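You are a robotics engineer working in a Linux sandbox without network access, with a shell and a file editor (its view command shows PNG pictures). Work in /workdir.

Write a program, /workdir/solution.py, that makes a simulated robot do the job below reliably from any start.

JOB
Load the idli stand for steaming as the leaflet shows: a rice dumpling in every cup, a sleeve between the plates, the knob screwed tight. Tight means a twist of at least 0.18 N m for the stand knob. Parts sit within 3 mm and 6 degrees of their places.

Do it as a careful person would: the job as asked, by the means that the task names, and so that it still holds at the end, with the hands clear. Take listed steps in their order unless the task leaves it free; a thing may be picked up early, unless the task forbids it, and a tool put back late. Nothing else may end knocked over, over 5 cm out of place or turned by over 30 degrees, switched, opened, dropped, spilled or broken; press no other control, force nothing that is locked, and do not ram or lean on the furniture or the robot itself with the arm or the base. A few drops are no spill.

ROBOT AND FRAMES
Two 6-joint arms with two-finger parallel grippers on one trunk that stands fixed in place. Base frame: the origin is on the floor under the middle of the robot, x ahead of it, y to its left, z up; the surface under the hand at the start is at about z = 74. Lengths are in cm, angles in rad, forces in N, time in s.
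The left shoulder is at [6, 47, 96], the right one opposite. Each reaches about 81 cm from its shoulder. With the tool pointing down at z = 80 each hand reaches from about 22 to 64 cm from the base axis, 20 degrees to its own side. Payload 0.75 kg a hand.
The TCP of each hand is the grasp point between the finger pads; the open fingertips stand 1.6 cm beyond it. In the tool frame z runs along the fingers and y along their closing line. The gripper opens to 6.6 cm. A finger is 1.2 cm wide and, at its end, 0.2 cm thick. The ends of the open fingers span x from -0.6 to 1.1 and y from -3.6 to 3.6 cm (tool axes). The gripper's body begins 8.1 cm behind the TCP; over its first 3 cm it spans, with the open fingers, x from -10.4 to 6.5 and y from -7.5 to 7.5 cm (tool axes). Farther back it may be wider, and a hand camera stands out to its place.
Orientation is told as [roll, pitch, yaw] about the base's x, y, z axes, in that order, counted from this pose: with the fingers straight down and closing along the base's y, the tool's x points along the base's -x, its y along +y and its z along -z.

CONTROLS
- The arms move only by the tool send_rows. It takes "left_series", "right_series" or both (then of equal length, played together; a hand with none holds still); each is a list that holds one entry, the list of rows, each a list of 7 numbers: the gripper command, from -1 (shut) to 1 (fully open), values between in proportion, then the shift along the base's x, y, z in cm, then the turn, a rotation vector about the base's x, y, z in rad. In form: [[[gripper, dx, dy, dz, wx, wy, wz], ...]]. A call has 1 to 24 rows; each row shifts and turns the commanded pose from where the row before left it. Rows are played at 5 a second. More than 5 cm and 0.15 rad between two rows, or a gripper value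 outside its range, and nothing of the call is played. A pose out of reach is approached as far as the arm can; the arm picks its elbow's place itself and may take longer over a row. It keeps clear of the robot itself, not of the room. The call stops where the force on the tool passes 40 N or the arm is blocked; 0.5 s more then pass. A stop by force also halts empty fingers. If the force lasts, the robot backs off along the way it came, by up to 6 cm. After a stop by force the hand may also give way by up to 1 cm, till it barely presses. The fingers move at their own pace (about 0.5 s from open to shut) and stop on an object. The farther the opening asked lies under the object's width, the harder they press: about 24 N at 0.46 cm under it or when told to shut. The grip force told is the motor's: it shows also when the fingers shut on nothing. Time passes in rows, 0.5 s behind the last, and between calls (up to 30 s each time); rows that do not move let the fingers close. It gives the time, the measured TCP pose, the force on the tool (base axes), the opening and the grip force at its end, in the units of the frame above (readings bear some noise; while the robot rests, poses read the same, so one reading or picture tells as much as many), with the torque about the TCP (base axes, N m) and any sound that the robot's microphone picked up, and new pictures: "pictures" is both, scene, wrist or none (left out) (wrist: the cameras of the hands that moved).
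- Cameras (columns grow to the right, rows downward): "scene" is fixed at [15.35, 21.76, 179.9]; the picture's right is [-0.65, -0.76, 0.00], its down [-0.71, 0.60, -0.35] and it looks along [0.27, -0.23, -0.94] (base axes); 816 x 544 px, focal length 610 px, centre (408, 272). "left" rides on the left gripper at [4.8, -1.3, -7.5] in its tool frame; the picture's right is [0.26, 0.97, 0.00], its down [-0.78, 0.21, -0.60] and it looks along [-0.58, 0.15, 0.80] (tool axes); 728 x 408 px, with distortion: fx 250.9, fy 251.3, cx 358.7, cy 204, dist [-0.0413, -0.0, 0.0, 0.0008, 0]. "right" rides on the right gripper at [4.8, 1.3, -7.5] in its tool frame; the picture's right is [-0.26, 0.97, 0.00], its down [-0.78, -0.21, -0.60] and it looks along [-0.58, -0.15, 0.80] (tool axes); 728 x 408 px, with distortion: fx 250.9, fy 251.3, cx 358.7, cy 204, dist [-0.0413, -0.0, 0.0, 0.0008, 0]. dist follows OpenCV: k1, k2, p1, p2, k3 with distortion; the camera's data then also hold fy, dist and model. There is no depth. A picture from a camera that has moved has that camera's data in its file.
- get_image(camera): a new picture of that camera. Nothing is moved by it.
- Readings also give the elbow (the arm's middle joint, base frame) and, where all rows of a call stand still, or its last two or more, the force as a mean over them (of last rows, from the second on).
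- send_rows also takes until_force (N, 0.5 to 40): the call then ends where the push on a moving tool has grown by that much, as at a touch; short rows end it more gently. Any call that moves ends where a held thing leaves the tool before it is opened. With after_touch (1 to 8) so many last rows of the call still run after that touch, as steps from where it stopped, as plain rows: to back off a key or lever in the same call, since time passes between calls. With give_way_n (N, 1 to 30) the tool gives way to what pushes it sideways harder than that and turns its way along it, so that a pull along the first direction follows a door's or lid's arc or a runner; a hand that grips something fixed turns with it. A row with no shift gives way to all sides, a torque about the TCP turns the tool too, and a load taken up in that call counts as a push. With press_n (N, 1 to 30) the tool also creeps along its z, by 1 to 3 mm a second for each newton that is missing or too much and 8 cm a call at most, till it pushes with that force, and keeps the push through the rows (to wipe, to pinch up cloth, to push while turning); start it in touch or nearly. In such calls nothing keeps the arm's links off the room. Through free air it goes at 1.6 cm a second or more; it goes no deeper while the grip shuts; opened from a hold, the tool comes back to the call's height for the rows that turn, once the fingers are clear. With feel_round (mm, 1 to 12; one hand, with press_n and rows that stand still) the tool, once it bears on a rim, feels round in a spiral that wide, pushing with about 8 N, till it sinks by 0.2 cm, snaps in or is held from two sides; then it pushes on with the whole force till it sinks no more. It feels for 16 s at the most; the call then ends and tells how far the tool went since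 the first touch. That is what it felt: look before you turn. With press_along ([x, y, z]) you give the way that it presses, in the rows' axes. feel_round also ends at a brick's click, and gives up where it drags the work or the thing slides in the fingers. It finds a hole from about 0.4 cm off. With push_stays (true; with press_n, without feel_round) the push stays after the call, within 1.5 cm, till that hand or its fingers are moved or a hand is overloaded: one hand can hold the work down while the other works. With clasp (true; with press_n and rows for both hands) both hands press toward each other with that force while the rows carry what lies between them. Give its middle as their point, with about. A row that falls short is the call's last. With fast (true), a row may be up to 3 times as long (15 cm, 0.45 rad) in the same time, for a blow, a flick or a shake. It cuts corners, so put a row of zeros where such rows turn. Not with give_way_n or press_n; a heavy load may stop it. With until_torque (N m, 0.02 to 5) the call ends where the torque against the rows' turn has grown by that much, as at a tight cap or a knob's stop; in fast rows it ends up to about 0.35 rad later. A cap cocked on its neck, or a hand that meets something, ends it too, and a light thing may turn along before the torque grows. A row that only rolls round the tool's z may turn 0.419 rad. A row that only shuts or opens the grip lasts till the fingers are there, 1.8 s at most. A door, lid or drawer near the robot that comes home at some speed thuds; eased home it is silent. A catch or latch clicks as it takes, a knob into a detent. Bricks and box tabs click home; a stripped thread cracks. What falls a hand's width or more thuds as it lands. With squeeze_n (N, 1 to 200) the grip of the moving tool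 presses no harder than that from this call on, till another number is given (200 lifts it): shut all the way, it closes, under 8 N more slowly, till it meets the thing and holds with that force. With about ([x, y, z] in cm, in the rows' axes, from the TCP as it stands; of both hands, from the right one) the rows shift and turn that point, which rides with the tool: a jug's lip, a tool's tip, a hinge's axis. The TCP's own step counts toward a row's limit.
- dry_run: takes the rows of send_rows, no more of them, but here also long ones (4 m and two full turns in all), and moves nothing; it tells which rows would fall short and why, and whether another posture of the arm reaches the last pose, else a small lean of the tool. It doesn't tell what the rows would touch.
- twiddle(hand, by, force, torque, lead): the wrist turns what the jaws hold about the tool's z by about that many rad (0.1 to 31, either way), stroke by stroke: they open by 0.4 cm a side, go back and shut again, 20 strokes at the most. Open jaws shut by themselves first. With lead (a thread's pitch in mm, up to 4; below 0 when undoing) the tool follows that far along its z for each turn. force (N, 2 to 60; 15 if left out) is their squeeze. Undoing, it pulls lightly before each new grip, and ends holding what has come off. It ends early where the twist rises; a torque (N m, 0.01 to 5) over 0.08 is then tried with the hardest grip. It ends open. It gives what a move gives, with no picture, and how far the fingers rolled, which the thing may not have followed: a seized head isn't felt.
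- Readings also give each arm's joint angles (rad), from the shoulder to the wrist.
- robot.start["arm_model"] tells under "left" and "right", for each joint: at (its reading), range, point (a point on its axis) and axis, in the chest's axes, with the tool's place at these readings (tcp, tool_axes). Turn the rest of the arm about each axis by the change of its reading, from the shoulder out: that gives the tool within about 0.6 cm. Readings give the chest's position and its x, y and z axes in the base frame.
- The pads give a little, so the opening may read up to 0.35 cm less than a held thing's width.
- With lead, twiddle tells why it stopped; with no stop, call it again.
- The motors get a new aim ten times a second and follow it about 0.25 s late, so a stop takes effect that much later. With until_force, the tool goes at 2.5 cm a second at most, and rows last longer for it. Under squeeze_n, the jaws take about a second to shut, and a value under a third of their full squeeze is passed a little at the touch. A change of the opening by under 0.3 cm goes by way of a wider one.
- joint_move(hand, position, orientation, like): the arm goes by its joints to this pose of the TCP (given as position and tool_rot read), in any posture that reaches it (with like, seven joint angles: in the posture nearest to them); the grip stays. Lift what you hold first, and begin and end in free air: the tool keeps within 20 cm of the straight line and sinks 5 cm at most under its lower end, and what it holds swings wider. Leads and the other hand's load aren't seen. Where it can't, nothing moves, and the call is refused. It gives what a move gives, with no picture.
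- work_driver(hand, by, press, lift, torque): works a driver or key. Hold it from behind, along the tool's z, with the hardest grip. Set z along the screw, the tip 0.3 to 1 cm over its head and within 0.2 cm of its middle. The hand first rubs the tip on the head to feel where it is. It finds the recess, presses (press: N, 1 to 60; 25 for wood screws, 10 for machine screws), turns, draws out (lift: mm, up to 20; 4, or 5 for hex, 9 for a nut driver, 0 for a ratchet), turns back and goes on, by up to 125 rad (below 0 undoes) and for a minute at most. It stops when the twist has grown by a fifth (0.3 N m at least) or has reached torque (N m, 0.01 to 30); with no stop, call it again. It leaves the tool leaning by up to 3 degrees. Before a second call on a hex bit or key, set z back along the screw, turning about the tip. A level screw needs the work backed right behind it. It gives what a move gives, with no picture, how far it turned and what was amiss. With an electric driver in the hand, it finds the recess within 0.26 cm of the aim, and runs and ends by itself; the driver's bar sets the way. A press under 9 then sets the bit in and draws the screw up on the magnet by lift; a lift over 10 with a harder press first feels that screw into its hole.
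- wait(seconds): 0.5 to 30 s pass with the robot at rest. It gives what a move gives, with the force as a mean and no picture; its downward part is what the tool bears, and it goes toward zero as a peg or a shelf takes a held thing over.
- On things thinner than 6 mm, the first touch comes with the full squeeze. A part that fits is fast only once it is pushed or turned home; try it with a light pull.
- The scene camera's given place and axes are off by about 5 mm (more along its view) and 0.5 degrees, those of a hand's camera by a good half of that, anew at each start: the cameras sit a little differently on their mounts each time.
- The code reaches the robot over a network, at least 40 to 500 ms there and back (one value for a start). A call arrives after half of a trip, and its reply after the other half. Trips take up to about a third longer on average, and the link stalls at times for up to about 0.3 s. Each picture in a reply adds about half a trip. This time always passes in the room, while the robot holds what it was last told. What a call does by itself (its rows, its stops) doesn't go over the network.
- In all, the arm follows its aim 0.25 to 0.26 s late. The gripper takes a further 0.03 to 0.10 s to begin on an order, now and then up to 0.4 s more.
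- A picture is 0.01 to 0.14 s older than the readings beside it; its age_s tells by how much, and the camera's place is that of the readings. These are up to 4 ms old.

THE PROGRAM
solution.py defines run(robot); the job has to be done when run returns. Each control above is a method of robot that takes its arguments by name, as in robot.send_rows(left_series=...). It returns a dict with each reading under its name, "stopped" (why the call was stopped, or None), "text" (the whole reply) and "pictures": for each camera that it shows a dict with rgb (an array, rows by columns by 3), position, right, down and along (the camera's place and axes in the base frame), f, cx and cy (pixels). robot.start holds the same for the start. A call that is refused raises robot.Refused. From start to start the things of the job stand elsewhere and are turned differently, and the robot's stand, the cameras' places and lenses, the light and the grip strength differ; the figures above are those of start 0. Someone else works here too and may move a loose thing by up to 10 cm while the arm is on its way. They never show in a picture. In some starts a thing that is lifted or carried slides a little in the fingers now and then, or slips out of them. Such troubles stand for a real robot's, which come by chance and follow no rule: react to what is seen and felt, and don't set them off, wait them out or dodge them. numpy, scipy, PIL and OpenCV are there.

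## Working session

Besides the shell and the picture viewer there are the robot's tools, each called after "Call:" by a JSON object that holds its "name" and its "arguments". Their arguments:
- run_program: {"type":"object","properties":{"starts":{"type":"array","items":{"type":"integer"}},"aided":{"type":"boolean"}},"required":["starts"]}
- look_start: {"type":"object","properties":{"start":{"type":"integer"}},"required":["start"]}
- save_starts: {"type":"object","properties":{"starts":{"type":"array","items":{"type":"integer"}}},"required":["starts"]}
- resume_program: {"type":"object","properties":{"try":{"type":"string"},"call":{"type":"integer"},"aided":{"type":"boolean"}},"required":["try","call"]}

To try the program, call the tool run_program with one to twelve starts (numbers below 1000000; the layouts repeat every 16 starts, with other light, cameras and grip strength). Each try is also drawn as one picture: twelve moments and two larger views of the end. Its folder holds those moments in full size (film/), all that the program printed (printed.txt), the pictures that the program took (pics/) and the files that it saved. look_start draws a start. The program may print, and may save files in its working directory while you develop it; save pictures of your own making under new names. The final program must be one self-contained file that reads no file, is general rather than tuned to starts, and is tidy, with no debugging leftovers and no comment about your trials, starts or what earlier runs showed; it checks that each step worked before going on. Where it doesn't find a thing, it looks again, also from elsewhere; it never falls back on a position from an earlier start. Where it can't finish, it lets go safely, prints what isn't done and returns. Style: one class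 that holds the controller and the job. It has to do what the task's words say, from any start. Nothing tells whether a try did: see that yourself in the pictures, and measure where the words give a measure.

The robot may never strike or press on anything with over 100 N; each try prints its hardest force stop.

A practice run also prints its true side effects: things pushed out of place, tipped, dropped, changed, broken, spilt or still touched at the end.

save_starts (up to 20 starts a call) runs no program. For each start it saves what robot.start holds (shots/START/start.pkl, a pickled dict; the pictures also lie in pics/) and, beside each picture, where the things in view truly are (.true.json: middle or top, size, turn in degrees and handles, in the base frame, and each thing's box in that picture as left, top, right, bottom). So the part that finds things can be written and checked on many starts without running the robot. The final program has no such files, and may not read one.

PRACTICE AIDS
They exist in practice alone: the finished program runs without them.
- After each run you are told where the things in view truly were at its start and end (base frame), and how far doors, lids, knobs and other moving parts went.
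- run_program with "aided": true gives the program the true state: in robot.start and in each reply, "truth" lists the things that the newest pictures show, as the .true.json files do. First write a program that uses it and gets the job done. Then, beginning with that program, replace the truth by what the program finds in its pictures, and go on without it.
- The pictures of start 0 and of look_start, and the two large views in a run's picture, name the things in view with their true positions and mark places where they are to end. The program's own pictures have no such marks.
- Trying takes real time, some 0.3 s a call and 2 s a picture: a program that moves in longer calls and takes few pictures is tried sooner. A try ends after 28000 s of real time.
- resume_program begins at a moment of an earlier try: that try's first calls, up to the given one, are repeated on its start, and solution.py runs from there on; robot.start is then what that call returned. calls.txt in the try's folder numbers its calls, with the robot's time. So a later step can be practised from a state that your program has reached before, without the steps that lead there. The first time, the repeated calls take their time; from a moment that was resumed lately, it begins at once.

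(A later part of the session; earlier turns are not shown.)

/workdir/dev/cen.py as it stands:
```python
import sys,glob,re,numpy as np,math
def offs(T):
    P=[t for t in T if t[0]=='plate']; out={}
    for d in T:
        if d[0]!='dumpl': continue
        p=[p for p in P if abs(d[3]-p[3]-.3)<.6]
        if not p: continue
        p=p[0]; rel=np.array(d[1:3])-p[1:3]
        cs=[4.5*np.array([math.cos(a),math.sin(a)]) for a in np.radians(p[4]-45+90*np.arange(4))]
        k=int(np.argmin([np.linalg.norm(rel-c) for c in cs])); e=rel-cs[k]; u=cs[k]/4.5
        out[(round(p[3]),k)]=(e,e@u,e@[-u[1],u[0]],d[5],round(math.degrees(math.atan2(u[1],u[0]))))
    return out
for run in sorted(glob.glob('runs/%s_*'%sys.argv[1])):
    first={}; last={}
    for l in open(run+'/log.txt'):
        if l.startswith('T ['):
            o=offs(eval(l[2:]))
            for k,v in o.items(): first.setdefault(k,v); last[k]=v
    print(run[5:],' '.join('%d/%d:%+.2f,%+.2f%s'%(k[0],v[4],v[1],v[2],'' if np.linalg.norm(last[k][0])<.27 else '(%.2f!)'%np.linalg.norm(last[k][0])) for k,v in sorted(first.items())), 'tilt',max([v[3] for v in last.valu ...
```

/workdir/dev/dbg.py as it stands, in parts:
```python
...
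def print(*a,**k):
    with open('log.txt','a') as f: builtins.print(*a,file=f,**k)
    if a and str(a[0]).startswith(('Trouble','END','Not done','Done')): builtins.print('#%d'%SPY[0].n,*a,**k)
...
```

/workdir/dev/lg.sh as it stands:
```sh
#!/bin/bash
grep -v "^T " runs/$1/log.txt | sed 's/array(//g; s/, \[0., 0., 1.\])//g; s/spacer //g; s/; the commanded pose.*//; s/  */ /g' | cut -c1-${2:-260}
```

View /workdir/runs/026_start38/film.png

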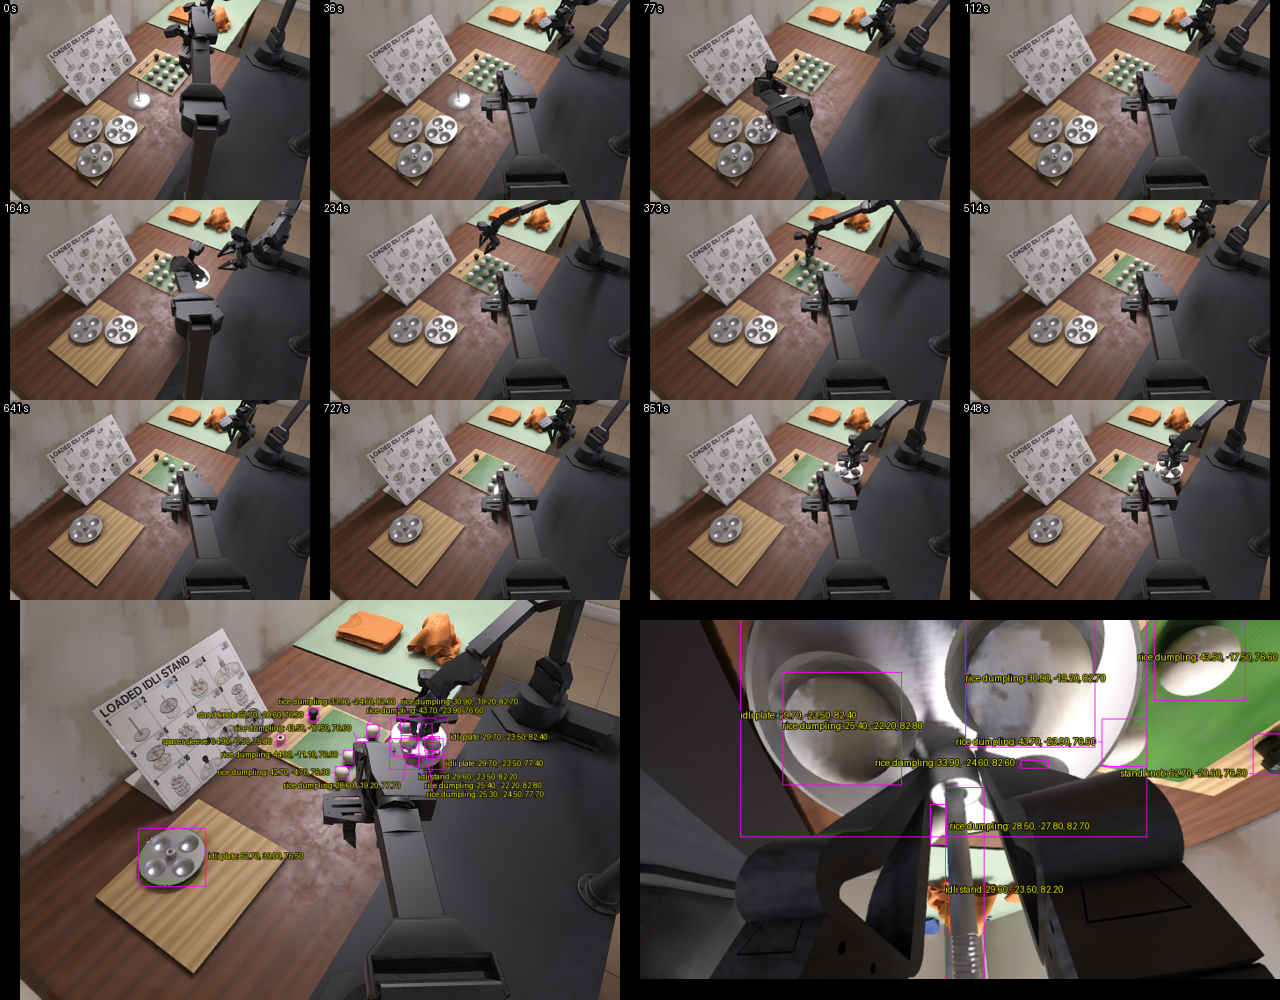

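```bash
cd /workdir; dev/lg.sh 026_start47 250 | sed -n '/== #730/,/== #1033/p' | grep -v "roll #[78][0-5]" | head -120
```

```text
== #730 t=1250 tighten
 #734 plate [30.98 -2.3 85.8 ] ('d', [-0.04, 0.06, -0.37], 'q 0.71 seen 0.53', [0.5, 0.1, 16.6])
 #734 plate [30.98 -2.3 85.8 ] ('d', [-0.04, 0.06, -0.37], 'q 0.71 seen 0.53', [0.4, 0.1, 16.5])
 roll #760 0.45 [30.8 -2.31 92.45] M 0.02 F [-0.6, 1.3, 11.9] 0.02 [(31.1, -2.7, 91.1, -83.0, 0)] []
 roll #761 0.90 [30.78 -2.27 92.45] M 0.03 F [0.2, 0.9, 8.6] 0.03 [(31.1, -2.7, 91.1, -109.0, 0)] []
 roll #762 1.35 [30.79 -2.22 92.44] M 0.05 F [0.3, 0.6, 9.5] 0.05 [(31.1, -2.7, 91.1, -135.0, 0)] []
 roll #763 1.80 [30.81 -2.19 92.42] M 0.04 F [0.5, 1.7, 2.0] 0.04 [(31.1, -2.7, 91.1, -160.0, 0)] []
 roll #764 2.25 [30.86 -2.15 92.41] M 0.06 F [-0.7, -0.4, 0.6] 0.06 [(31.1, -2.7, 91.1, 174.0, 0)] []
 roll #765 2.70 [30.91 -2.15 92.42] M 0.03 F [0.8, 3.2, 5.4] 0.03 [(31.1, -2.7, 91.1, 148.0, 0)] []
 roll #768 -2.69 [30.94 -2.09 92.58] M -0.02 F [0.0, 1.0, 0.2] -0.02 [(31.1, -2.7, 91.1, 148.0, 0)] []
 SHIFT #770 ('idli plate', 77) (31.1, -2.7, 60.0) -> (31.1, -2.8, 62.0) ['tighten', 'regrip', 'grip']
 roll #772 -2.25 [31.06 -2.24 92.6 ] M 0.07 F [0.3, -3.5, 2.3] 0.07 [(31.1, -2.7, 91.1, 123.0, 0)] []
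 roll #773 -1.80 [31.07 -2.28 92.58] M 0.06 F [-1.3, -3.4, 5.6] 0.06 [(31.1, -2.7, 91.1, 97.0, 0)] []
 roll #774 -1.34 [31.02 -2.33 92.56] M 0.05 F [-2.0, -3.5, 12.1] 0.05 [(31.1, -2.7, 91.1, 71.0, 0)] []
 roll #775 -0.89 [30.98 -2.35 92.56] M 0.07 F [-5.1, -5.9, 6.6] 0.07 [(31.1, -2.7, 91.1, 45.0, 0)] []
 roll #776 -0.44 [30.94 -2.32 92.56] M 0.03 F [-3.6, -6.3, 6.2] 0.03 [(31.2, -2.7, 91.1, 19.0, 0)] []
 roll #777 0.00 [30.84 -2.28 92.53] M 0.05 F [-2.7, -3.8, 7.9] 0.05 [(31.1, -2.6, 91.0, -6.0, 0)] []
 roll #778 0.46 [30.79 -2.25 92.52] M 0.06 F [-2.5, -1.6, 7.7] 0.06 [(31.1, -2.6, 91.0, -32.0, 0)] []
 roll #779 0.91 [30.75 -2.18 92.51] M 0.07 F [-1.2, -0.8, 9.9] 0.07 [(31.1, -2.6, 91.0, -58.0, 0)] []
 roll #780 1.36 [30.77 -2.12 92.5 ] M 0.02 F [-2.0, 0.9, 10.9] 0.02 [(31.1, -2.6, 91.0, -84.0, 0)] []
 roll #781 1.81 [30.78 -2.07 92.49] M 0.04 F [-1.6, 1.1, 2.3] 0.04 [(31.1, -2.6, 91.0, -110.0, 0)] []
 roll #782 2.25 [30.82 -2.03 92.49] M 0.0 F [0.1, 3.6, 7.0] 0.0 [(31.1, -2.6, 91.0, -135.0, 0)] []
 roll #783 2.70 [30.91 -2.03 92.48] M 0.05 F [0.5, 1.7, 3.1] 0.05 [(31.1, -2.6, 91.0, -161.0, 0)] []
 roll #786 -2.69 [30.97 -1.98 92.63] M 0.02 F [-1.0, -0.9, -0.5] 0.02 [(31.1, -2.6, 91.0, -162.0, 0)] []
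 roll #790 -2.25 [31.1 -2.15 92.31] M 0.02 F [-0.7, -2.8, 4.3] 0.02 [(31.1, -2.6, 91.0, 174.0, 0)] []
 roll #791 -1.81 [31.1 -2.21 92.3 ] M 0.06 F [-0.9, -4.6, 7.4] 0.06 [(31.1, -2.6, 91.0, 148.0, 0)] []
 roll #792 -1.35 [31.07 -2.26 92.29] M 0.09 F [-2.8, -5.4, 9.0] 0.09 [(31.1, -2.6, 91.0, 122.0, 0)] []
 roll #793 -0.90 [31.01 -2.28 92.3 ] M 0.04 F [-2.2, -5.8, 12.8] 0.04 [(31.1, -2.6, 91.0, 96.0, 0)] []
 SHIFT #794 ('idli plate', 77) (31.1, -2.8, 62.0) -> (31.1, -2.7, 60.0) ['attempt', 'tighten', 'roll']
 roll #794 -0.45 [30.92 -2.29 92.28] M 0.03 F [-1.7, -3.9, 13.0] 0.03 [(31.1, -2.5, 91.0, 71.0, 0)] []
 SHIFT #795 ('idli plate', 77) (31.1, -2.7, 60.0) -> (31.0, -2.5, 58.0) ['attempt', 'tighten', 'roll']
 SHIFT #795 ('idli plate', 82) (31.1, -2.6, 106.0) -> (31.0, -2.3, 104.0) ['attempt', 'tighten', 'roll']
 SHIFT #795 ('idli plate', 87) (31.2, -2.7, 61.0) -> (31.1, -2.4, 58.0) ['attempt', 'tighten', 'roll']
 roll #795 0.00 [30.74 -2.11 92.24] M 0.05 F [-4.3, -2.8, 9.0] 0.05 [(31.1, -2.4, 90.9, 45.0, 0)] []
 roll #796 0.45 [30.65 -2.04 92.26] M 0.03 F [-2.7, -0.2, 8.5] 0.03 [(31.1, -2.4, 90.9, 19.0, 0)] []
 roll #797 0.90 [30.61 -1.97 92.23] M 0.04 F [-2.9, 2.1, 12.1] 0.04 [(31.1, -2.4, 90.9, -6.0, 0)] []
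 roll #798 1.35 [30.62 -1.9 92.22] M 0.06 F [-0.6, 2.9, 12.2] 0.06 [(31.1, -2.4, 90.9, -32.0, 0)] []
 roll #799 1.80 [30.65 -1.82 92.21] M 0.01 F [-0.9, 3.1, 2.4] 0.01 [(31.1, -2.4, 90.9, -58.0, 0)] []
 SHIFT #812 ('idli plate', 77) (31.0, -2.5, 58.0) -> (30.8, -2.1, 55.0) ['attempt', 'tighten', 'roll']
 SHIFT #812 ('idli plate', 82) (31.0, -2.3, 104.0) -> (30.9, -2.0, 100.0) ['attempt', 'tighten', 'roll']
 SHIFT #812 ('idli plate', 87) (31.1, -2.4, 58.0) -> (30.9, -2.1, 54.0) ['attempt', 'tighten', 'roll']
 SHIFT #818 ('idli plate', 82) (30.9, -2.0, 100.0) -> (30.8, -2.2, 101.0) ['attempt', 'tighten', 'roll']
 SHIFT #819 ('idli plate', 77) (30.8, -2.1, 55.0) -> (30.7, -2.4, 56.0) ['attempt', 'tighten', 'roll']
 SHIFT #819 ('idli plate', 87) (30.9, -2.1, 54.0) -> (30.8, -2.3, 56.0) ['attempt', 'tighten', 'roll']
 SHIFT #828 ('idli plate', 77) (30.7, -2.4, 56.0) -> (30.6, -2.1, 55.0) ['attempt', 'tighten', 'roll']
 SHIFT #828 ('idli plate', 82) (30.8, -2.2, 101.0) -> (30.6, -2.0, 100.0) ['attempt', 'tighten', 'roll']
 SHIFT #828 ('idli plate', 87) (30.8, -2.3, 56.0) -> (30.6, -2.0, 54.0) ['attempt', 'tighten', 'roll']
 SHIFT #829 ('idli plate', 77) (30.6, -2.1, 55.0) -> (30.5, -1.9, 52.0) ['attempt', 'tighten', 'roll']
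 SHIFT #829 ('idli plate', 82) (30.6, -2.0, 100.0) -> (30.6, -1.7, 97.0) ['attempt', 'tighten', 'roll']
 SHIFT #829 ('idli plate', 87) (30.6, -2.0, 54.0) -> (30.6, -1.8, 52.0) ['attempt', 'tighten', 'roll']
 SHIFT #831 ('idli plate', 77) (30.5, -1.9, 52.0) -> (30.5, -1.6, 50.0) ['attempt', 'tighten', 'roll']
 SHIFT #831 ('idli plate', 87) (30.6, -1.8, 52.0) -> (30.6, -1.6, 50.0) ['attempt', 'tighten', 'roll']
 SHIFT #832 ('idli plate', 82) (30.6, -1.7, 97.0) -> (30.6, -1.5, 95.0) ['attempt', 'tighten', 'roll']
 SHIFT #835 ('idli plate', 82) (30.6, -1.5, 95.0) -> (30.5, -1.7, 96.0) ['attempt', 'tighten', 'roll']
 SHIFT #836 ('idli plate', 77) (30.5, -1.6, 50.0) -> (30.5, -2.0, 53.0) ['attempt', 'tighten', 'roll']
 SHIFT #836 ('idli plate', 82) (30.5, -1.7, 96.0) -> (30.5, -1.9, 98.0) ['attempt', 'tighten', 'roll']
 SHIFT #836 ('idli plate', 87) (30.6, -1.6, 50.0) -> (30.5, -1.9, 52.0) ['attempt', 'tighten', 'roll']
 SHIFT #837 ('idli plate', 87) (30.5, -1.9, 52.0) -> (30.5, -2.1, 53.0) ['attempt', 'tighten', 'roll']
 SHIFT #838 ('idli plate', 77) (30.5, -2.0, 53.0) -> (30.4, -2.2, 54.0) ['tighten', 'regrip', 'press']
 SHIFT #840 ('idli plate', 77) (30.4, -2.2, 54.0) -> (30.7, -2.0, 56.0) ['tighten', 'regrip', 'roll']
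 SHIFT #840 ('idli plate', 82) (30.5, -1.9, 98.0) -> (30.8, -1.9, 101.0) ['tighten', 'regrip', 'roll']
 SHIFT #840 ('idli plate', 87) (30.5, -2.1, 53.0) -> (30.8, -1.9, 55.0) ['tighten', 'regrip', 'roll']
 roll #862 -2.26 [30.6 -1.45 92.04] M 0.29 F [1.1, 0.9, 10.3] 0.29 [(30.8, -1.9, 90.6, 94.0, 0)] []
 roll #864 -2.14 [30.61 -1.49 92.01] M 0.4 F [2.9, 3.3, 22.0] 0.4 [(30.8, -1.9, 90.6, 88.0, 0)] []
 #870 plate [30.93 -2.25 85.8 ] ('d', [-0.35, 1.05, -0.35], 'q 0.58 seen 0.47', [-0.1, 0.0, 16.8])
 #870 plate [30.93 -2.25 85.8 ] ('d', [-0.46, 0.94, -0.28], 'q 0.73 seen 0.45', [0.3, -0.2, 10.5])
 #870 dumpling [29.66 3.12 85.77] ('d', [-0.1, -0.1, 0.0], 'q 0.66 seen 1.00', [-0.0, -0.0, 0.0])
 #870 dumpling [34.9 -0.49 85.77] None
 #870 dumpling [26.05 -2.12 85.77] ('d', [-0.01, 0.32, 0.07], 'q 0.95 seen 1.00', [-0.0, -0.0, 0.0])
 #870 dumpling [31.29 -5.73 85.77] ('d', [-0.13, 0.19, 0.0], 'q 0.70 seen 1.00', [-0.0, -0.0, 0.0])
 #870 knob [30.48 -1.31 89.12] ('d', [0.31, 0.11, -0.87], 'q 0.89 seen 1.00', [0.2, 0.1, 0.0])
 #872 plate [30.48 -1.31 85.8 ] ('d', [0.01, -0.09, -0.18], 'q 0.78 seen 0.58', [0.1, 0.2, 10.1])
 #872 plate [30.48 -1.31 85.8 ] ('d', [0.01, -0.09, -0.18], 'q 0.78 seen 0.58', [0.0, 0.2, 10.1])
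 #872 dumpling [34.92 -0.61 85.87] None
 #872 knob [30.49 -1.4 89.22] ('d', [0.03, 0.52, -0.99], 'q 0.92 seen 1.00', [-0.0, -0.1, -0.0])
 #874 plate [30.49 -1.4 85.8 ] ('d', [-0.01, -0.02, -0.17], 'q 0.70 seen 0.46', [-0.1, -0.0, 10.2])
 #874 plate [30.49 -1.4 85.8 ] ('d', [-0.02, -0.02, -0.17], 'q 0.70 seen 0.46', [-0.1, -0.1, 10.2])
 #874 dumpling [34.9 -0.62 85.88] ('d', [-0.03, 0.19, 0.02], 'q 0.86 seen 0.72', [-0.0, -0.0, -0.0])
 #874 knob [30.47 -1.42 89.23] ('d', [0.22, 0.34, -0.9], 'q 0.86 seen 1.00', [0.0, 0.1, -0.0])
Trouble: a knob is not seen in its place.
== #874 t=1435 recover
 #882 plate [30.47 -1.42 85.8 ] ('d', [-0.03, 0.11, -0.29], 'q 0.71 seen 0.67', [0.2, -0.0, 10.6])
 #882 plate [30.47 -1.42 85.8 ] ('d', [-0.02, 0.11, -0.3], 'q 0.71 seen 0.67', [0.2, -0.1, 10.6])
 #882 dumpling [29.62 3.12 85.75] ('d', [-0.06, -0.1, -0.01], 'q 0.67 seen 1.00', [0.0, -0.0, 0.0])
 #882 dumpling [34.87 -0.48 85.75] None
 #882 dumpling [26.03 -2.13 85.75] ('d', [0.06, 0.34, 0.02], 'q 0.79 seen 1.00', [-0.0, -0.0, 0.0])
 #882 dumpling [31.28 -5.73 85.75] ('d', [-0.11, 0.19, 0.01], 'q 0.61 seen 1.00', [-0.0, -0.0, 0.0])
 #882 knob [30.45 -1.3 89.1 ] ('d', [0.38, 0.1, -0.87], 'q 0.96 seen 1.00', [0.1, 0.1, -0.0])
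 #884 plate [30.45 -1.3 85.8 ] ('d', [0.05, -0.11, -0.18], 'q 0.82 seen 0.69', [-0.0, 0.3, 10.2])
 #884 plate [30.45 -1.3 85.8 ] ('d', [0.05, -0.11, -0.17], 'q 0.82 seen 0.69', [-0.1, 0.3, 10.2])
 #884 dumpling [34.93 -0.61 85.87] None
 #884 knob [30.5 -1.41 89.22] ('d', [0.03, 0.5, -0.98], 'q 0.91 seen 1.00', [0.0, -0.0, 0.0])
 #886 plate [30.5 -1.41 85.8 ] ('d', [-0.04, 0.0, -0.14], 'q 0.61 seen 0.65', [-0.1, -0.1, 10.3])
 #886 plate [30.5 -1.41 85.8 ] ('d', [-0.05, 0.0, -0.14], 'q 0.61 seen 0.65', [-0.1, -0.1, 10.3])
 #886 dumpling [34.88 -0.6 85.91] ('d', [-0.01, 0.19, 0.01], 'q 0.65 seen 1.00', [-0.0, -0.0, -0.0])
 #886 knob [30.45 -1.4 89.26] ('d', [0.24, 0.33, -0.9], 'q 0.88 seen 1.00', [0.0, 0.1, -0.0])
== #886 t=1454 centre_dumpling
 #889 dumpling [26.11 -1.86 86.05] ('d', [-0.1, -0.03, -0.3], 'q 0.90 seen 1.00', [0.0, -0.0, -0.0])
 #897 dumpling [25.96 -1.76 88.78] ('d', [0.0, 0.01, -0.04], 'q 0.74 seen 0.70', [0.4, 0.1, 0.1])
 #897 plate [30.45 -1.4 85.8 ] ('d', [0.06, 0.02, -0.32], 'q 0.55 seen 0.41', [0.1, 0.5, 8.6])
 #897 plate [30.45 -1.4 85.8 ] ('d', [0.09, 0.08, -0.35], 'q 0.55 seen 0.40', [-0.3, 0.1, 8.4])
 #905 plate [30.55 -1.33 85.8 ] ('d', [-0.1, 0.0, -0.3], 'q 0.69 seen 0.67', [0.1, -0.2, 10.5])
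 #905 plate [30.55 -1.33 85.8 ] ('d', [-0.1, 0.0, -0.29], 'q 0.68 seen 0.67', [0.1, -0.2, 10.5])
 #905 dumpling [29.63 3.1 85.75] ('d', [-0.09, -0.1, 0.0], 'q 0.69 seen 1.00', [0.0, -0.0, 0.0])
 #905 dumpling [34.87 -0.5 85.75] None
 #905 dumpling [26.02 -2.14 85.75] ('d', [-0.0, 0.26, 0.03], 'q 0.92 seen 1.00', [-0.0, -0.0, 0.0])
 #905 dumpling [31.26 -5.75 85.75] ('d', [-0.14, 0.2, 0.03], 'q 0.67 seen 1.00', [-0.0, -0.0, 0.0])
 #905 knob [30.45 -1.32 89.1 ] ('d', [0.36, 0.11, -0.87], 'q 0.95 seen 1.00', [0.2, 0.1, -0.0])
 #907 plate [30.45 -1.32 85.8 ] ('d', [0.05, -0.1, -0.16], 'q 0.82 seen 0.65', [0.0, 0.2, 10.1])
 #907 plate [30.45 -1.32 85.8 ] ('d', [0.05, -0.1, -0.16], 'q 0.82 seen 0.66', [0.0, 0.2, 10.0])
 #907 dumpling [34.93 -0.64 85.89] None
 #907 knob [30.5 -1.42 89.24] ('d', [-0.0, 0.56, -1.09], 'q 0.96 seen 1.00', [-0.1, -0.0, -0.0])
 #909 plate [30.5 -1.42 85.8 ] ('d', [-0.03, 0.0, -0.18], 'q 0.62 seen 0.66', [-0.0, 0.1, 10.4])
 #909 plate [30.5 -1.42 85.8 ] ('d', [-0.03, 0.0, -0.18], 'q 0.62 seen 0.66', [-0.0, 0.1, 10.4])
 #909 dumpling [34.89 -0.61 85.87] ('d', [-0.03, 0.17, 0.02], 'q 0.63 seen 1.00', [-0.0, -0.0, 0.0])
 #909 knob [30.47 -1.42 89.22] ('d', [0.26, 0.37, -0.92], 'q 0.88 seen 1.00', [-0.0, -0.0, 0.0])
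== #909 t=1487 add_knob
 SHIFT #914 ('idli stand', 82) (31.3, -2.6, -101.0) -> (30.8, -1.9, -107.0) ['search', 'views', 'look']
 searched #918 t=1503 [53. -6.5 74.9] True [] missing [0, 0, 0, 0, 1]
 searched #923 t=1518 [53. 6. 74.9] True [] missing [0, 0, 0, 0, 1]
```

```bash
cd /workdir; head -30 dev/dr.py; head -5 dev/dr2.txt; head -20 dev/du.py; grep -n "DROP" src_v*/e_job.py src_v*/a_base.py | cut -c1-170; cat dev/e12.py | head -40; cat dev/w.py
```

```text
import sys; sys.path.insert(0,'/workdir/dev')
from show import *
def drops(pat='023'):
    for run in sorted(glob.glob('/workdir/runs/%s_*'%pat)):
        V,F=load(run.split('/')[-1]); yield run.split('_')[-1],V,pickle.load(open(run+'/drops.pkl','rb'))
if __name__=='__main__':
    ims=[]
    for run,V,D in drops():
        for d in D:
            if d['kind']=='over' and 'at' in d: print(run,d['n'],d['part'],d['at'],[(t['name'][-5:],t['centre'],t['yaw'],t['tilt']) for t in d['truth']])
        for d in [d for d in D if d['kind']=='far'][-8::4]:
            v=view_of(V,d['n']); im=rgb_of(v); im=(255*(im/255.)**.8).astype(np.uint8); cv2.putText(im,run+' %d'%d['n'],(4,18),0,.6,(0,255,255),2); ims.append(im[:330,90:640])
    cv2.imwrite('dev/a.png',grid(ims[:12],3))
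start10 [51, 53, 55, 57] knob at [ 46.87 -18.95  87.73] [([64.4, -7.7, 75.8], 89.0, 0), ([62.9, -16.2, 75.8], 174.0, 0)]
     012 sleeve [ 62.89 -16.23  75.57] q 0.93 lean 0 yaw 69 e 0.0 L [80. 30. 75.]
     012 knob [ 45.89 -21.32  76.38] q 0.89 lean 92 yaw -90 e -1.0 L [35. 27. 27.]
     all sleeve [ 62.89 -16.23  75.57] q 0.93 lean 0 yaw 69 e 0.0 L [80. 30. 75. 19.]
     all sleeve [64.33 -7.89 75.74] q 0.62 lean 93 yaw 30 e 0.2 L [70. 18. 19. 65.]
# vision offsets of dumplings in their cups against the truth
import sys,re; sys.path.insert(0,'/workdir/dev')
from show import *
E1=[];E2=[];Y=[]
for run in sorted(glob.glob('runs/021_*')):
    V,F=load(run[5:]); Ts=[]; n=0; 
    for l in open(run+'/log.txt'):
        m=re.search(r'#(\d+)',l)
        if m: n=int(m[1])
        if l.startswith('== ') and 'knob' in l: break
        if l.startswith('T ['): Ts.append((n,eval(l[2:])))
    plate=None
    for n,name,guess,f,hid,extra in F:
        if apart(guess,SITE)>8 or not Ts or n>Ts[-1][0]: continue
        if name=='plate' and f and guess[2]<86.5: plate=(n,f)
        if name!='dumpling' or not f or extra[0][0]!=.5: continue
        T=next(t for m,t in Ts if m>=n); P=[t for t in T if t[0]=='plate']
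        if not P: continue
        P=max(P,key=lambda t:t[3]); v=view_of(V,n,hid); pf=plate[1]
        if plate[0]!=n:
src_v2/e_job.py:320:        arm, seat = self.right, make_thing(DUMPLING, self.empty_cups()[0] + DROP * UP)
src_v2/e_job.py:337:        self.carry(arm, cup + (rise + DROP) * UP, R, speed=5.0, within=0.2, relax=True)
src_v3/e_job.py:375:        arm, seat = self.right, make_thing(DUMPLING, self.empty_cups()[0] + DROP * UP)
src_v3/e_job.py:389:        self.carry(arm, cup + (rise + DROP) * UP, R, speed=5.0, within=0.15, relax=True)
src_v4/e_job.py:375:        arm, seat = self.right, make_thing(DUMPLING, self.empty_cups()[0] + DROP * UP)
src_v4/e_job.py:389:        self.carry(arm, cup + (rise + DROP) * UP, R, speed=5.0, within=0.15, relax=True)
src_v5/e_job.py:506:        arm, seat = self.right, make_thing(DUMPLING, self.empty_cups()[0] + DROP * UP)
src_v5/e_job.py:518:        self.fill_cup(arm, seat.place, R, DROP)
src_v5/e_job.py:536:        self.fill_cup(arm, dumpling.place, R, DROP - 0.45)
src_v2/a_base.py:34:OPEN, HOVER, DROP = 6.6, 4.5, 0.75
src_v3/a_base.py:34:OPEN, HOVER, DROP, STROKE = 6.6, 4.5, 0.9, 2.7
src_v4/a_base.py:34:OPEN, HOVER, DROP, STROKE = 6.6, 4.5, 0.9, 2.7
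src_v5/a_base.py:34:OPEN, HOVER, DROP, STROKE = 6.6, 4.5, 0.9, 2.7
def run(robot):
    r=SPY[0]=Spy(robot); x=IdliLoader(r); L,R=x.arms; VERBOSE[0]=1
    rng=np.random.default_rng(int(abs(robot.start['left_position'][0]*1000+robot.start['right_position'][1]*77))); D=[]
    def small(): return [t for t in r.truth if 'sleeve' in t['name'] or 'knob' in t['name']]
    def keep(kind,v,**k): D.append(dict(kind=kind,n=v.n,hidden=np.packbits(v.hidden),truth=small(),all=r.truth,**k))
    try:
        for a in x.arms: x.jump(a,joints_for(a,*x.rest_pose(a)))
        x.calibrate(); x.take_stock()
        x.seek(SLEEVE); x.seek(KNOB)
        todo=[t for t in x.loose if t.part in (SLEEVE,KNOB)]
        x.park(R); keep('over',x.overview())
        for t in todo:
          try:
            mark(x,'drop '+t.part.name)
            A=x.best_attitude(R,t,[42,45,48,51,54] if t.part is SLEEVE else [25,35,45])[1]
            x.take(R,t,A)
            s=rng.uniform(.1,.8); at=t.place*(1-s)+vec(33,-16,0)*s; at[2]=80+14*s
            A=attitude(bearing(at-R.shoulder)+deg(20),math.acos(-A[2,2]))
            x.travel(R,at-A@R.held.offset,A)
            q=R.q.copy(); q[5]+=rng.choice([-1,1])*rng.uniform(.2,.7); x.play(R,[q],10)
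            at=in_hand(R).place; R.held=None; R.load=0; x.grip(R,5); x.call('wait',seconds=1.0)
            x.park(R); keep('over',x.overview(),at=at,part=t.part.name); print('DROP',t.part.name,at,small())
            g=vec(at[0],at[1],BOARD)
            for tilt,dist,turns in ((0,16,(0,)),(12,15,(-50,50)),(35,13,(25,))):
                for v in x.views(R,g,tilt,dist,turns): keep('far',v,at=at,part=t.part.name); print('  seen',[(t['name'],t['centre'],t['yaw'],t['tilt']) for t in small()])
            c=[u for d in D[-5:] if d.get('part')==t.part.name for u in d['truth'] if t.part.name in u['name']]
            if c:
                g=vec(*min(c,key=lambda u:apart(u['centre'],at))['centre'])
                for tilt,dist,turns in ((10,6,(-30,)),(35,6,(30,))):
                    for v in x.views(R,g,tilt,dist,turns): keep('near',v,at=at,part=t.part.name)
          except RuntimeError as e:
            print('Trouble',e); x.free(R)
    except Exception as e: print('END',[f.name for f in traceback.extract_tb(e.__traceback__)],repr(e))
    dump(); pickle.dump(D,open('drops.pkl','wb'))
def run(robot):
    x=restore(robot,BLOB); L,R=x.arms; VERBOSE[0]=1; CAP[0]=2000
    try:
        x.work()
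        mark(x,'end')
    except Exception as e: print('END',[f.name for f in traceback.extract_tb(e.__traceback__)],repr(e))
    dump()
```

```bash
cd /workdir; dev/lg.sh 026_start33 220 | sed -n '/== #527/,$p' | grep -v "roll #" | tail -32; dev/lg.sh 026_start35 220 | sed -n '/== #504/,/== #688/p' | grep -v "roll #\|SHIFT" | head -70
```

```text
 SHIFT #625 ('idli plate', 82) (30.2, -1.5, 100.0) -> (30.2, -1.3, 98.0) ['attempt', 'tighten', 'roll']
 SHIFT #631 ('idli plate', 87) (30.2, -1.3, 54.0) -> (30.1, -1.6, 54.0) ['attempt', 'tighten', 'roll']
 SHIFT #631 ('idli plate', 77) (30.2, -1.3, 53.0) -> (30.2, -1.6, 53.0) ['attempt', 'tighten', 'roll']
 SHIFT #631 ('idli plate', 82) (30.2, -1.3, 98.0) -> (30.1, -1.6, 98.0) ['attempt', 'tighten', 'roll']
 SHIFT #642 ('idli plate', 87) (30.1, -1.6, 54.0) -> (29.9, -1.2, 50.0) ['attempt', 'tighten', 'roll']
 SHIFT #642 ('idli plate', 77) (30.2, -1.6, 53.0) -> (30.0, -1.2, 50.0) ['attempt', 'tighten', 'roll']
 SHIFT #642 ('idli plate', 82) (30.1, -1.6, 98.0) -> (29.9, -1.2, 95.0) ['attempt', 'tighten', 'roll']
 SHIFT #648 ('idli plate', 87) (29.9, -1.2, 50.0) -> (30.0, -1.6, 51.0) ['attempt', 'tighten', 'roll']
 SHIFT #648 ('idli plate', 77) (30.0, -1.2, 50.0) -> (30.0, -1.5, 50.0) ['attempt', 'tighten', 'roll']
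 SHIFT #648 ('idli plate', 82) (29.9, -1.2, 95.0) -> (30.0, -1.6, 95.0) ['attempt', 'tighten', 'roll']
 SHIFT #654 ('idli plate', 87) (30.0, -1.6, 51.0) -> (29.9, -1.7, 49.0) ['attempt', 'tighten', 'roll']
 #659 plate [30.87 -2.09 85.8 ] ('d', [-0.68, 0.49, -0.23], 'q 0.66 seen 0.48', [-0.3, 0.3, 16.8])
 #659 plate [30.87 -2.09 85.8 ] ('d', [-0.8, 0.38, -0.16], 'q 0.88 seen 0.47', [0.2, 0.2, 3.7])
 #659 dumpling [29.77 2.78 85.89] ('d', [-0.09, 0.05, 0.04], 'q 0.88 seen 1.00', [0.0, -0.0, 0.0])
 #659 dumpling [34.56 -1.41 85.89] ('d', [-0.0, -0.66, -0.01], 'q 0.68 seen 0.53', [0.0, 0.0, 0.0])
 #659 dumpling [25.57 -2. 85.89] ('d', [-0.11, 0.08, 0.07], 'q 0.97 seen 0.85', [-0.0, -0.0, 0.0])
 #659 dumpling [30.36 -6.2 85.89] ('d', [-0.16, 0.25, 0.02], 'q 0.77 seen 1.00', [-0.0, -0.0, 0.0])
 #659 knob [30.07 -1.71 89.24] ('d', [0.16, 0.06, -0.61], 'q 0.94 seen 1.00', [0.3, 0.2, 0.0])
== #659 t=1236 centre_dumpling
 #662 dumpling [30.22 -5.94 86.05] ('d', [-0.09, 0.01, -0.04], 'q 0.91 seen 1.00', [-0.0, 0.0, -0.0])
 #667 dumpling [30.24 -5.93 88.96] ('d', [-0.13, -0.06, 0.0], 'q 0.91 seen 0.72', [0.3, -0.1, -0.1])
 #667 plate [30.07 -1.71 85.8 ] ('d', [-0.07, -0.01, -0.13], 'q 0.81 seen 0.35', [-0.1, 0.2, 3.8])
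 #667 plate [30.07 -1.71 85.8 ] ('d', [-0.07, -0.01, -0.13], 'q 0.81 seen 0.35', [-0.1, 0.2, 3.8])
 #675 plate [30. -1.72 85.8 ] ('d', [0.04, 0.01, -0.18], 'q 0.88 seen 0.51', [0.1, 0.2, 3.7])
 #675 plate [30. -1.72 85.8 ] ('d', [0.04, 0.01, -0.18], 'q 0.88 seen 0.51', [0.1, 0.2, 3.7])
 #675 dumpling [29.74 2.78 85.87] ('d', [-0.03, 0.1, -0.0], 'q 0.78 seen 1.00', [-0.0, -0.0, 0.0])
 #675 dumpling [34.52 -1.42 85.87] ('d', [0.03, -0.66, -0.01], 'q 0.59 seen 0.53', [0.0, 0.0, -0.0])
 #675 dumpling [25.54 -2. 85.87] ('d', [-0.09, 0.1, 0.04], 'q 0.90 seen 1.00', [-0.0, -0.0, 0.0])
 #675 dumpling [30.33 -6.2 85.87] ('d', [-0.04, 0.0, 0.06], 'q 0.73 seen 1.00', [0.0, -0.0, 0.0])
 #675 knob [30.03 -1.71 89.22] ('d', [0.15, 0.06, -0.56], 'q 0.96 seen 1.00', [0.2, 0.2, -0.0])
Done: the stand is loaded and its knob is tight.
== #680 t=1272 end
== #504 t=843 tighten
 #508 plate [30.99 -2.45 85.8 ] ('d', [-0.16, -0.18, -0.09], 'q 0.89 seen 0.47', [-0.0, -0.2, 16.5])
 #508 plate [30.99 -2.45 85.8 ] ('d', [-0.17, -0.14, -0.19], 'q 0.82 seen 0.47', [0.7, 0.1, 16.6])
 #633 plate [30.84 -2.63 85.8 ] ('d', [-0.72, -0.55, -0.09], 'q 0.91 seen 0.47', [0.1, -0.2, 20.7])
 #633 plate [30.84 -2.63 85.8 ] ('d', [-0.72, -0.55, -0.09], 'q 0.91 seen 0.48', [0.1, -0.1, 20.7])
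 #633 dumpling [34.33 -1.59 85.96] None
 #633 dumpling [28.53 1.03 85.96] ('d', [0.01, -0.01, 0.04], 'q 0.89 seen 1.00', [0.0, -0.0, 0.0])
 #633 dumpling [31.71 -7.39 85.96] ('d', [-0.05, 0.01, 0.03], 'q 0.74 seen 1.00', [-0.0, -0.0, 0.0])
 #633 dumpling [25.91 -4.77 85.96] ('d', [0.03, 0.09, 0.02], 'q 0.97 seen 0.78', [-0.0, -0.0, 0.0])
 #633 knob [30.12 -3.18 89.31] ('d', [0.1, 0.14, -0.62], 'q 0.99 seen 1.00', [-0.1, 0.1, -0.0])
 #635 plate [30.12 -3.18 85.8 ] ('d', [0.07, -0.13, -0.06], 'q 0.91 seen 0.47', [-0.1, -0.0, 20.6])
 #635 plate [30.12 -3.18 85.8 ] ('d', [0.07, -0.13, -0.06], 'q 0.91 seen 0.47', [-0.1, -0.0, 20.6])
 #635 dumpling [34.4 -1.73 85.99] ('d', [0.24, 0.31, -0.01], 'q 0.72 seen 1.00', [-0.0, 0.0, -0.0])
== #635 t=1005 centre_dumpling
 #638 dumpling [34.65 -1.43 86.05] ('d', [-0.33, -0.06, -0.09], 'q 0.73 seen 1.00', [-0.0, -0.0, 0.0])
 #643 dumpling [34.33 -1.35 88.8 ] ('d', [-0.08, 0.01, 0.08], 'q 0.95 seen 0.75', [-0.2, 0.0, -0.1])
 #643 plate [30.19 -3.32 85.8 ] None
 #643 plate [30.19 -3.32 85.8 ] None
Trouble: the stand is not where it was.
== #643 t=1017 recover
 set aside #656 dumpling [ 30. -22. 74.] [(29.8, -21.8, 75.7, -160.0, 0)]
 #660 plate [30.19 -3.32 85.8 ] ('d', [-0.07, 0.16, -0.04], 'q 0.87 seen 0.57', [0.1, -0.2, 20.8])
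 #660 plate [30.19 -3.32 85.8 ] ('d', [-0.07, 0.16, -0.04], 'q 0.86 seen 0.57', [0.1, -0.2, 20.8])
 #660 dumpling [34.33 -1.56 86.01] None
 #660 dumpling [28.52 1.05 86.01] ('d', [0.02, -0.0, 0.03], 'q 0.82 seen 1.00', [0.0, -0.0, 0.0])
 #660 dumpling [31.72 -7.36 86.01] None
 #660 dumpling [25.91 -4.76 86.01] ('d', [0.03, 0.08, 0.03], 'q 0.94 seen 1.00', [-0.0, -0.0, 0.0])
 #660 knob [30.12 -3.16 89.36] ('d', [0.04, 0.11, -0.52], 'q 0.99 seen 1.00', [-0.1, 0.1, -0.0])
 #662 plate [30.12 -3.16 85.8 ] ('d', [0.11, -0.15, -0.04], 'q 0.87 seen 0.58', [-0.1, -0.1, 20.5])
 #662 plate [30.12 -3.16 85.8 ] ('d', [0.11, -0.14, -0.04], 'q 0.86 seen 0.58', [-0.1, -0.1, 20.5])
 #662 dumpling [34.44 -1.73 86.01] None
 #662 dumpling [31.8 -7.52 86.01] ('d', [-0.07, 0.08, -0.01], 'q 0.94 seen 1.00', [-0.0, -0.0, -0.0])
== #662 t=1049 add_dumpling
 #666 dumpling [ 29.89 -21.54 74.86] ('d', [0.09, -0.41, -0.7], 'q 0.93 seen 1.00', [-0.0, -0.0, -0.0])
 took t=1064.1 dumpling [ 29.98 -21.95 74.16] yaw -43 tilt 12 w 3.62 [(29.9, -21.4, 78.8, -160.0, 1)]
 #672 dumpling [34.26 -1.88 90.16] ('d', [-0.0, 0.0, -0.02], 'q 0.96 seen 0.72', [-0.2, -0.0, 71.2])
 #672 plate [30.23 -3.3 85.8 ] None
 #672 plate [30.23 -3.3 85.8 ] None
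Trouble: the stand is not where it was.
== #672 t=1070 recover
 set aside #684 dumpling [ 30. -22. 74.] [(29.8, -21.7, 75.7, -161.0, 0)]
 #688 plate [30.23 -3.3 85.8 ] ('d', [-0.1, 0.15, -0.08], 'q 0.90 seen 0.52', [0.1, -0.1, 20.8])
 #688 plate [30.23 -3.3 85.8 ] ('d', [-0.1, 0.15, -0.08], 'q 0.91 seen 0.52', [0.1, -0.1, 20.8])
 #688 dumpling [34.34 -1.56 85.97] None
 #688 dumpling [28.53 1.05 85.97] ('d', [0.05, 0.02, 0.02], 'q 0.82 seen 1.00', [-0.0, -0.0, 0.0])
 #688 dumpling [31.73 -7.36 85.97] ('d', [-0.13, -0.01, 0.09], 'q 0.85 seen 1.00', [0.0, -0.0, 0.0])
 #688 dumpling [25.92 -4.76 85.97] ('d', [-0.0, 0.08, 0.07], 'q 0.93 seen 1.00', [-0.0, -0.0, 0.0])
 #688 knob [30.13 -3.16 89.32] ('d', [0.04, 0.11, -0.54], 'q 0.99 seen 1.00', [-0.1, 0.1, 0.0])
== #688 t=1095 add_dumpling
```

```bash
cd /workdir; cat > dev/cen2.py <<'E'
import sys,glob,re,numpy as np,math
sys.argv+=['']
from cen import offs
for run in sorted(glob.glob('runs/%s_*'%sys.argv[2])):
    last={}; step=''
    for l in open(run+'/log.txt'):
        if l.startswith('== '): step=l.split()[1]+l.split()[3]
        if l.startswith('T ['):
            for k,v in offs(eval(l[2:])).items():
                if k in last and np.hypot(v[1]-last[k][1],v[2]-last[k][2])>0.17: print(run[5:],step,k[0],v[4],'%+.2f,%+.2f -> %+.2f,%+.2f'%(last[k][1],last[k][2],v[1],v[2]))
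                last[k]=v
E
python3 dev/cen2.py none 026; python3 dev/cen2.py none 021
```

```text
026_start32 #428centre_dumpling 82 -26 -0.08,+0.35 -> +0.02,+0.09
026_start33 #343centre_dumpling 82 152 -0.20,-0.21 -> -0.02,-0.11
026_start33 #481add_knob 87 107 +0.18,-0.07 -> -0.01,-0.01
026_start33 #481add_knob 87 -163 +0.09,-0.04 -> -0.04,+0.21
026_start33 #527tighten 87 4 +0.09,-0.04 -> -0.06,+0.39
026_start33 #527tighten 87 -176 -0.04,+0.21 -> +0.10,-0.12
026_start33 #527tighten 87 -86 -0.01,-0.01 -> -0.30,-0.09
026_start33 #527tighten 82 -41 +0.15,-0.02 -> -0.03,+0.04
026_start33 #659centre_dumpling 87 -86 -0.30,-0.09 -> +0.01,-0.01
026_start34 #163centre_dumpling 77 106 -0.19,-0.20 -> +0.25,-0.11
026_start34 #181centre_dumpling 77 103 +0.25,-0.11 -> +0.01,-0.02
026_start34 #365centre_dumpling 82 59 +0.13,-0.13 -> +0.03,+0.04
026_start34 #553centre_dumpling 87 14 +0.16,+0.08 -> +0.01,-0.09
026_start34 #609tighten 87 9 +0.04,+0.00 -> -0.13,+0.12
026_start34 #992add_dumpling 87 99 +0.15,-0.03 -> +0.02,-0.21
026_start35 #190add_sleeve 77 -74 -0.04,+0.05 -> -0.06,-0.13
026_start35 #504tighten 87 111 +0.09,+0.04 -> +0.05,-0.14
026_start39 #516centre_dumpling 87 -75 +0.05,-0.39 -> +0.03,-0.08
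026_start39 #534add_knob 87 -74 +0.03,-0.08 -> +0.01,-0.25
026_start39 #574tighten 87 -76 +0.01,-0.25 -> +0.13,-0.02
026_start44 #235centre_dumpling 77 -74 -0.35,-0.05 -> -0.30,+0.15
026_start44 #306centre_dumpling 77 -74 -0.30,+0.15 -> -0.13,-0.00
026_start44 #447centre_dumpling 82 61 +0.20,-0.02 -> -0.02,-0.03
026_start45 #474centre_dumpling 87 107 +0.24,+0.12 -> +0.02,+0.08
026_start45 #474centre_dumpling 87 -163 -0.16,-0.18 -> -0.10,+0.02
026_start45 #490centre_dumpling 87 -73 +0.23,+0.43 -> -0.24,+0.26
026_start45 #506centre_dumpling 87 -73 -0.24,+0.26 -> -0.07,+0.11
026_start46 #169centre_dumpling 77 -164 -0.26,-0.07 -> -0.09,-0.22
026_start46 #186centre_dumpling 77 -164 -0.09,-0.22 -> -0.28,-0.17
026_start46 #202centre_dumpling 77 -164 -0.28,-0.17 -> -0.06,-0.13
026_start47 #502centre_dumpling 82 62 +0.29,+0.02 -> -0.07,-0.02
026_start47 #730tighten 87 -80 -0.04,-0.03 -> -0.34,-0.02
026_start47 #730tighten 87 10 +0.06,-0.06 -> +0.01,+0.22
021_start10 #464tighten 82 -44 +0.06,-0.14 -> -0.04,-0.01
021_start12 #552tighten 87 -10 -0.04,-0.11 -> -0.18,+0.25
021_start12 #552tighten 87 -100 -0.01,-0.01 -> -0.32,-0.08
021_start12 #595recover 82 -145 -0.06,-0.09 -> -0.15,-0.24
021_start12 #605tighten 87 164 -0.32,-0.08 -> -0.19,+0.20
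021_start5 #148add_sleeve 77 -73 -0.23,+0.02 -> -0.26,-0.15
021_start5 #446tighten 87 -177 -0.04,-0.03 -> -0.21,-0.23
021_start5 #446tighten 87 -87 -0.10,+0.09 -> -0.29,+0.08
021_start6 #446add_knob 87 14 +0.09,+0.04 -> -0.18,-0.05
021_start6 #483tighten 87 -80 -0.18,-0.05 -> -0.32,+0.08
021_start6 #483tighten 87 -170 -0.16,+0.05 -> -0.28,-0.24
021_start6 #483tighten 87 10 +0.13,-0.02 -> -0.13,+0.04
021_start6 #483tighten 77 100 -0.26,+0.08 -> -0.36,-0.12
021_start8 #404add_knob 87 106 +0.06,-0.06 -> -0.08,+0.19
021_start8 #441tighten 87 -59 -0.06,-0.13 -> -0.25,-0.11
```

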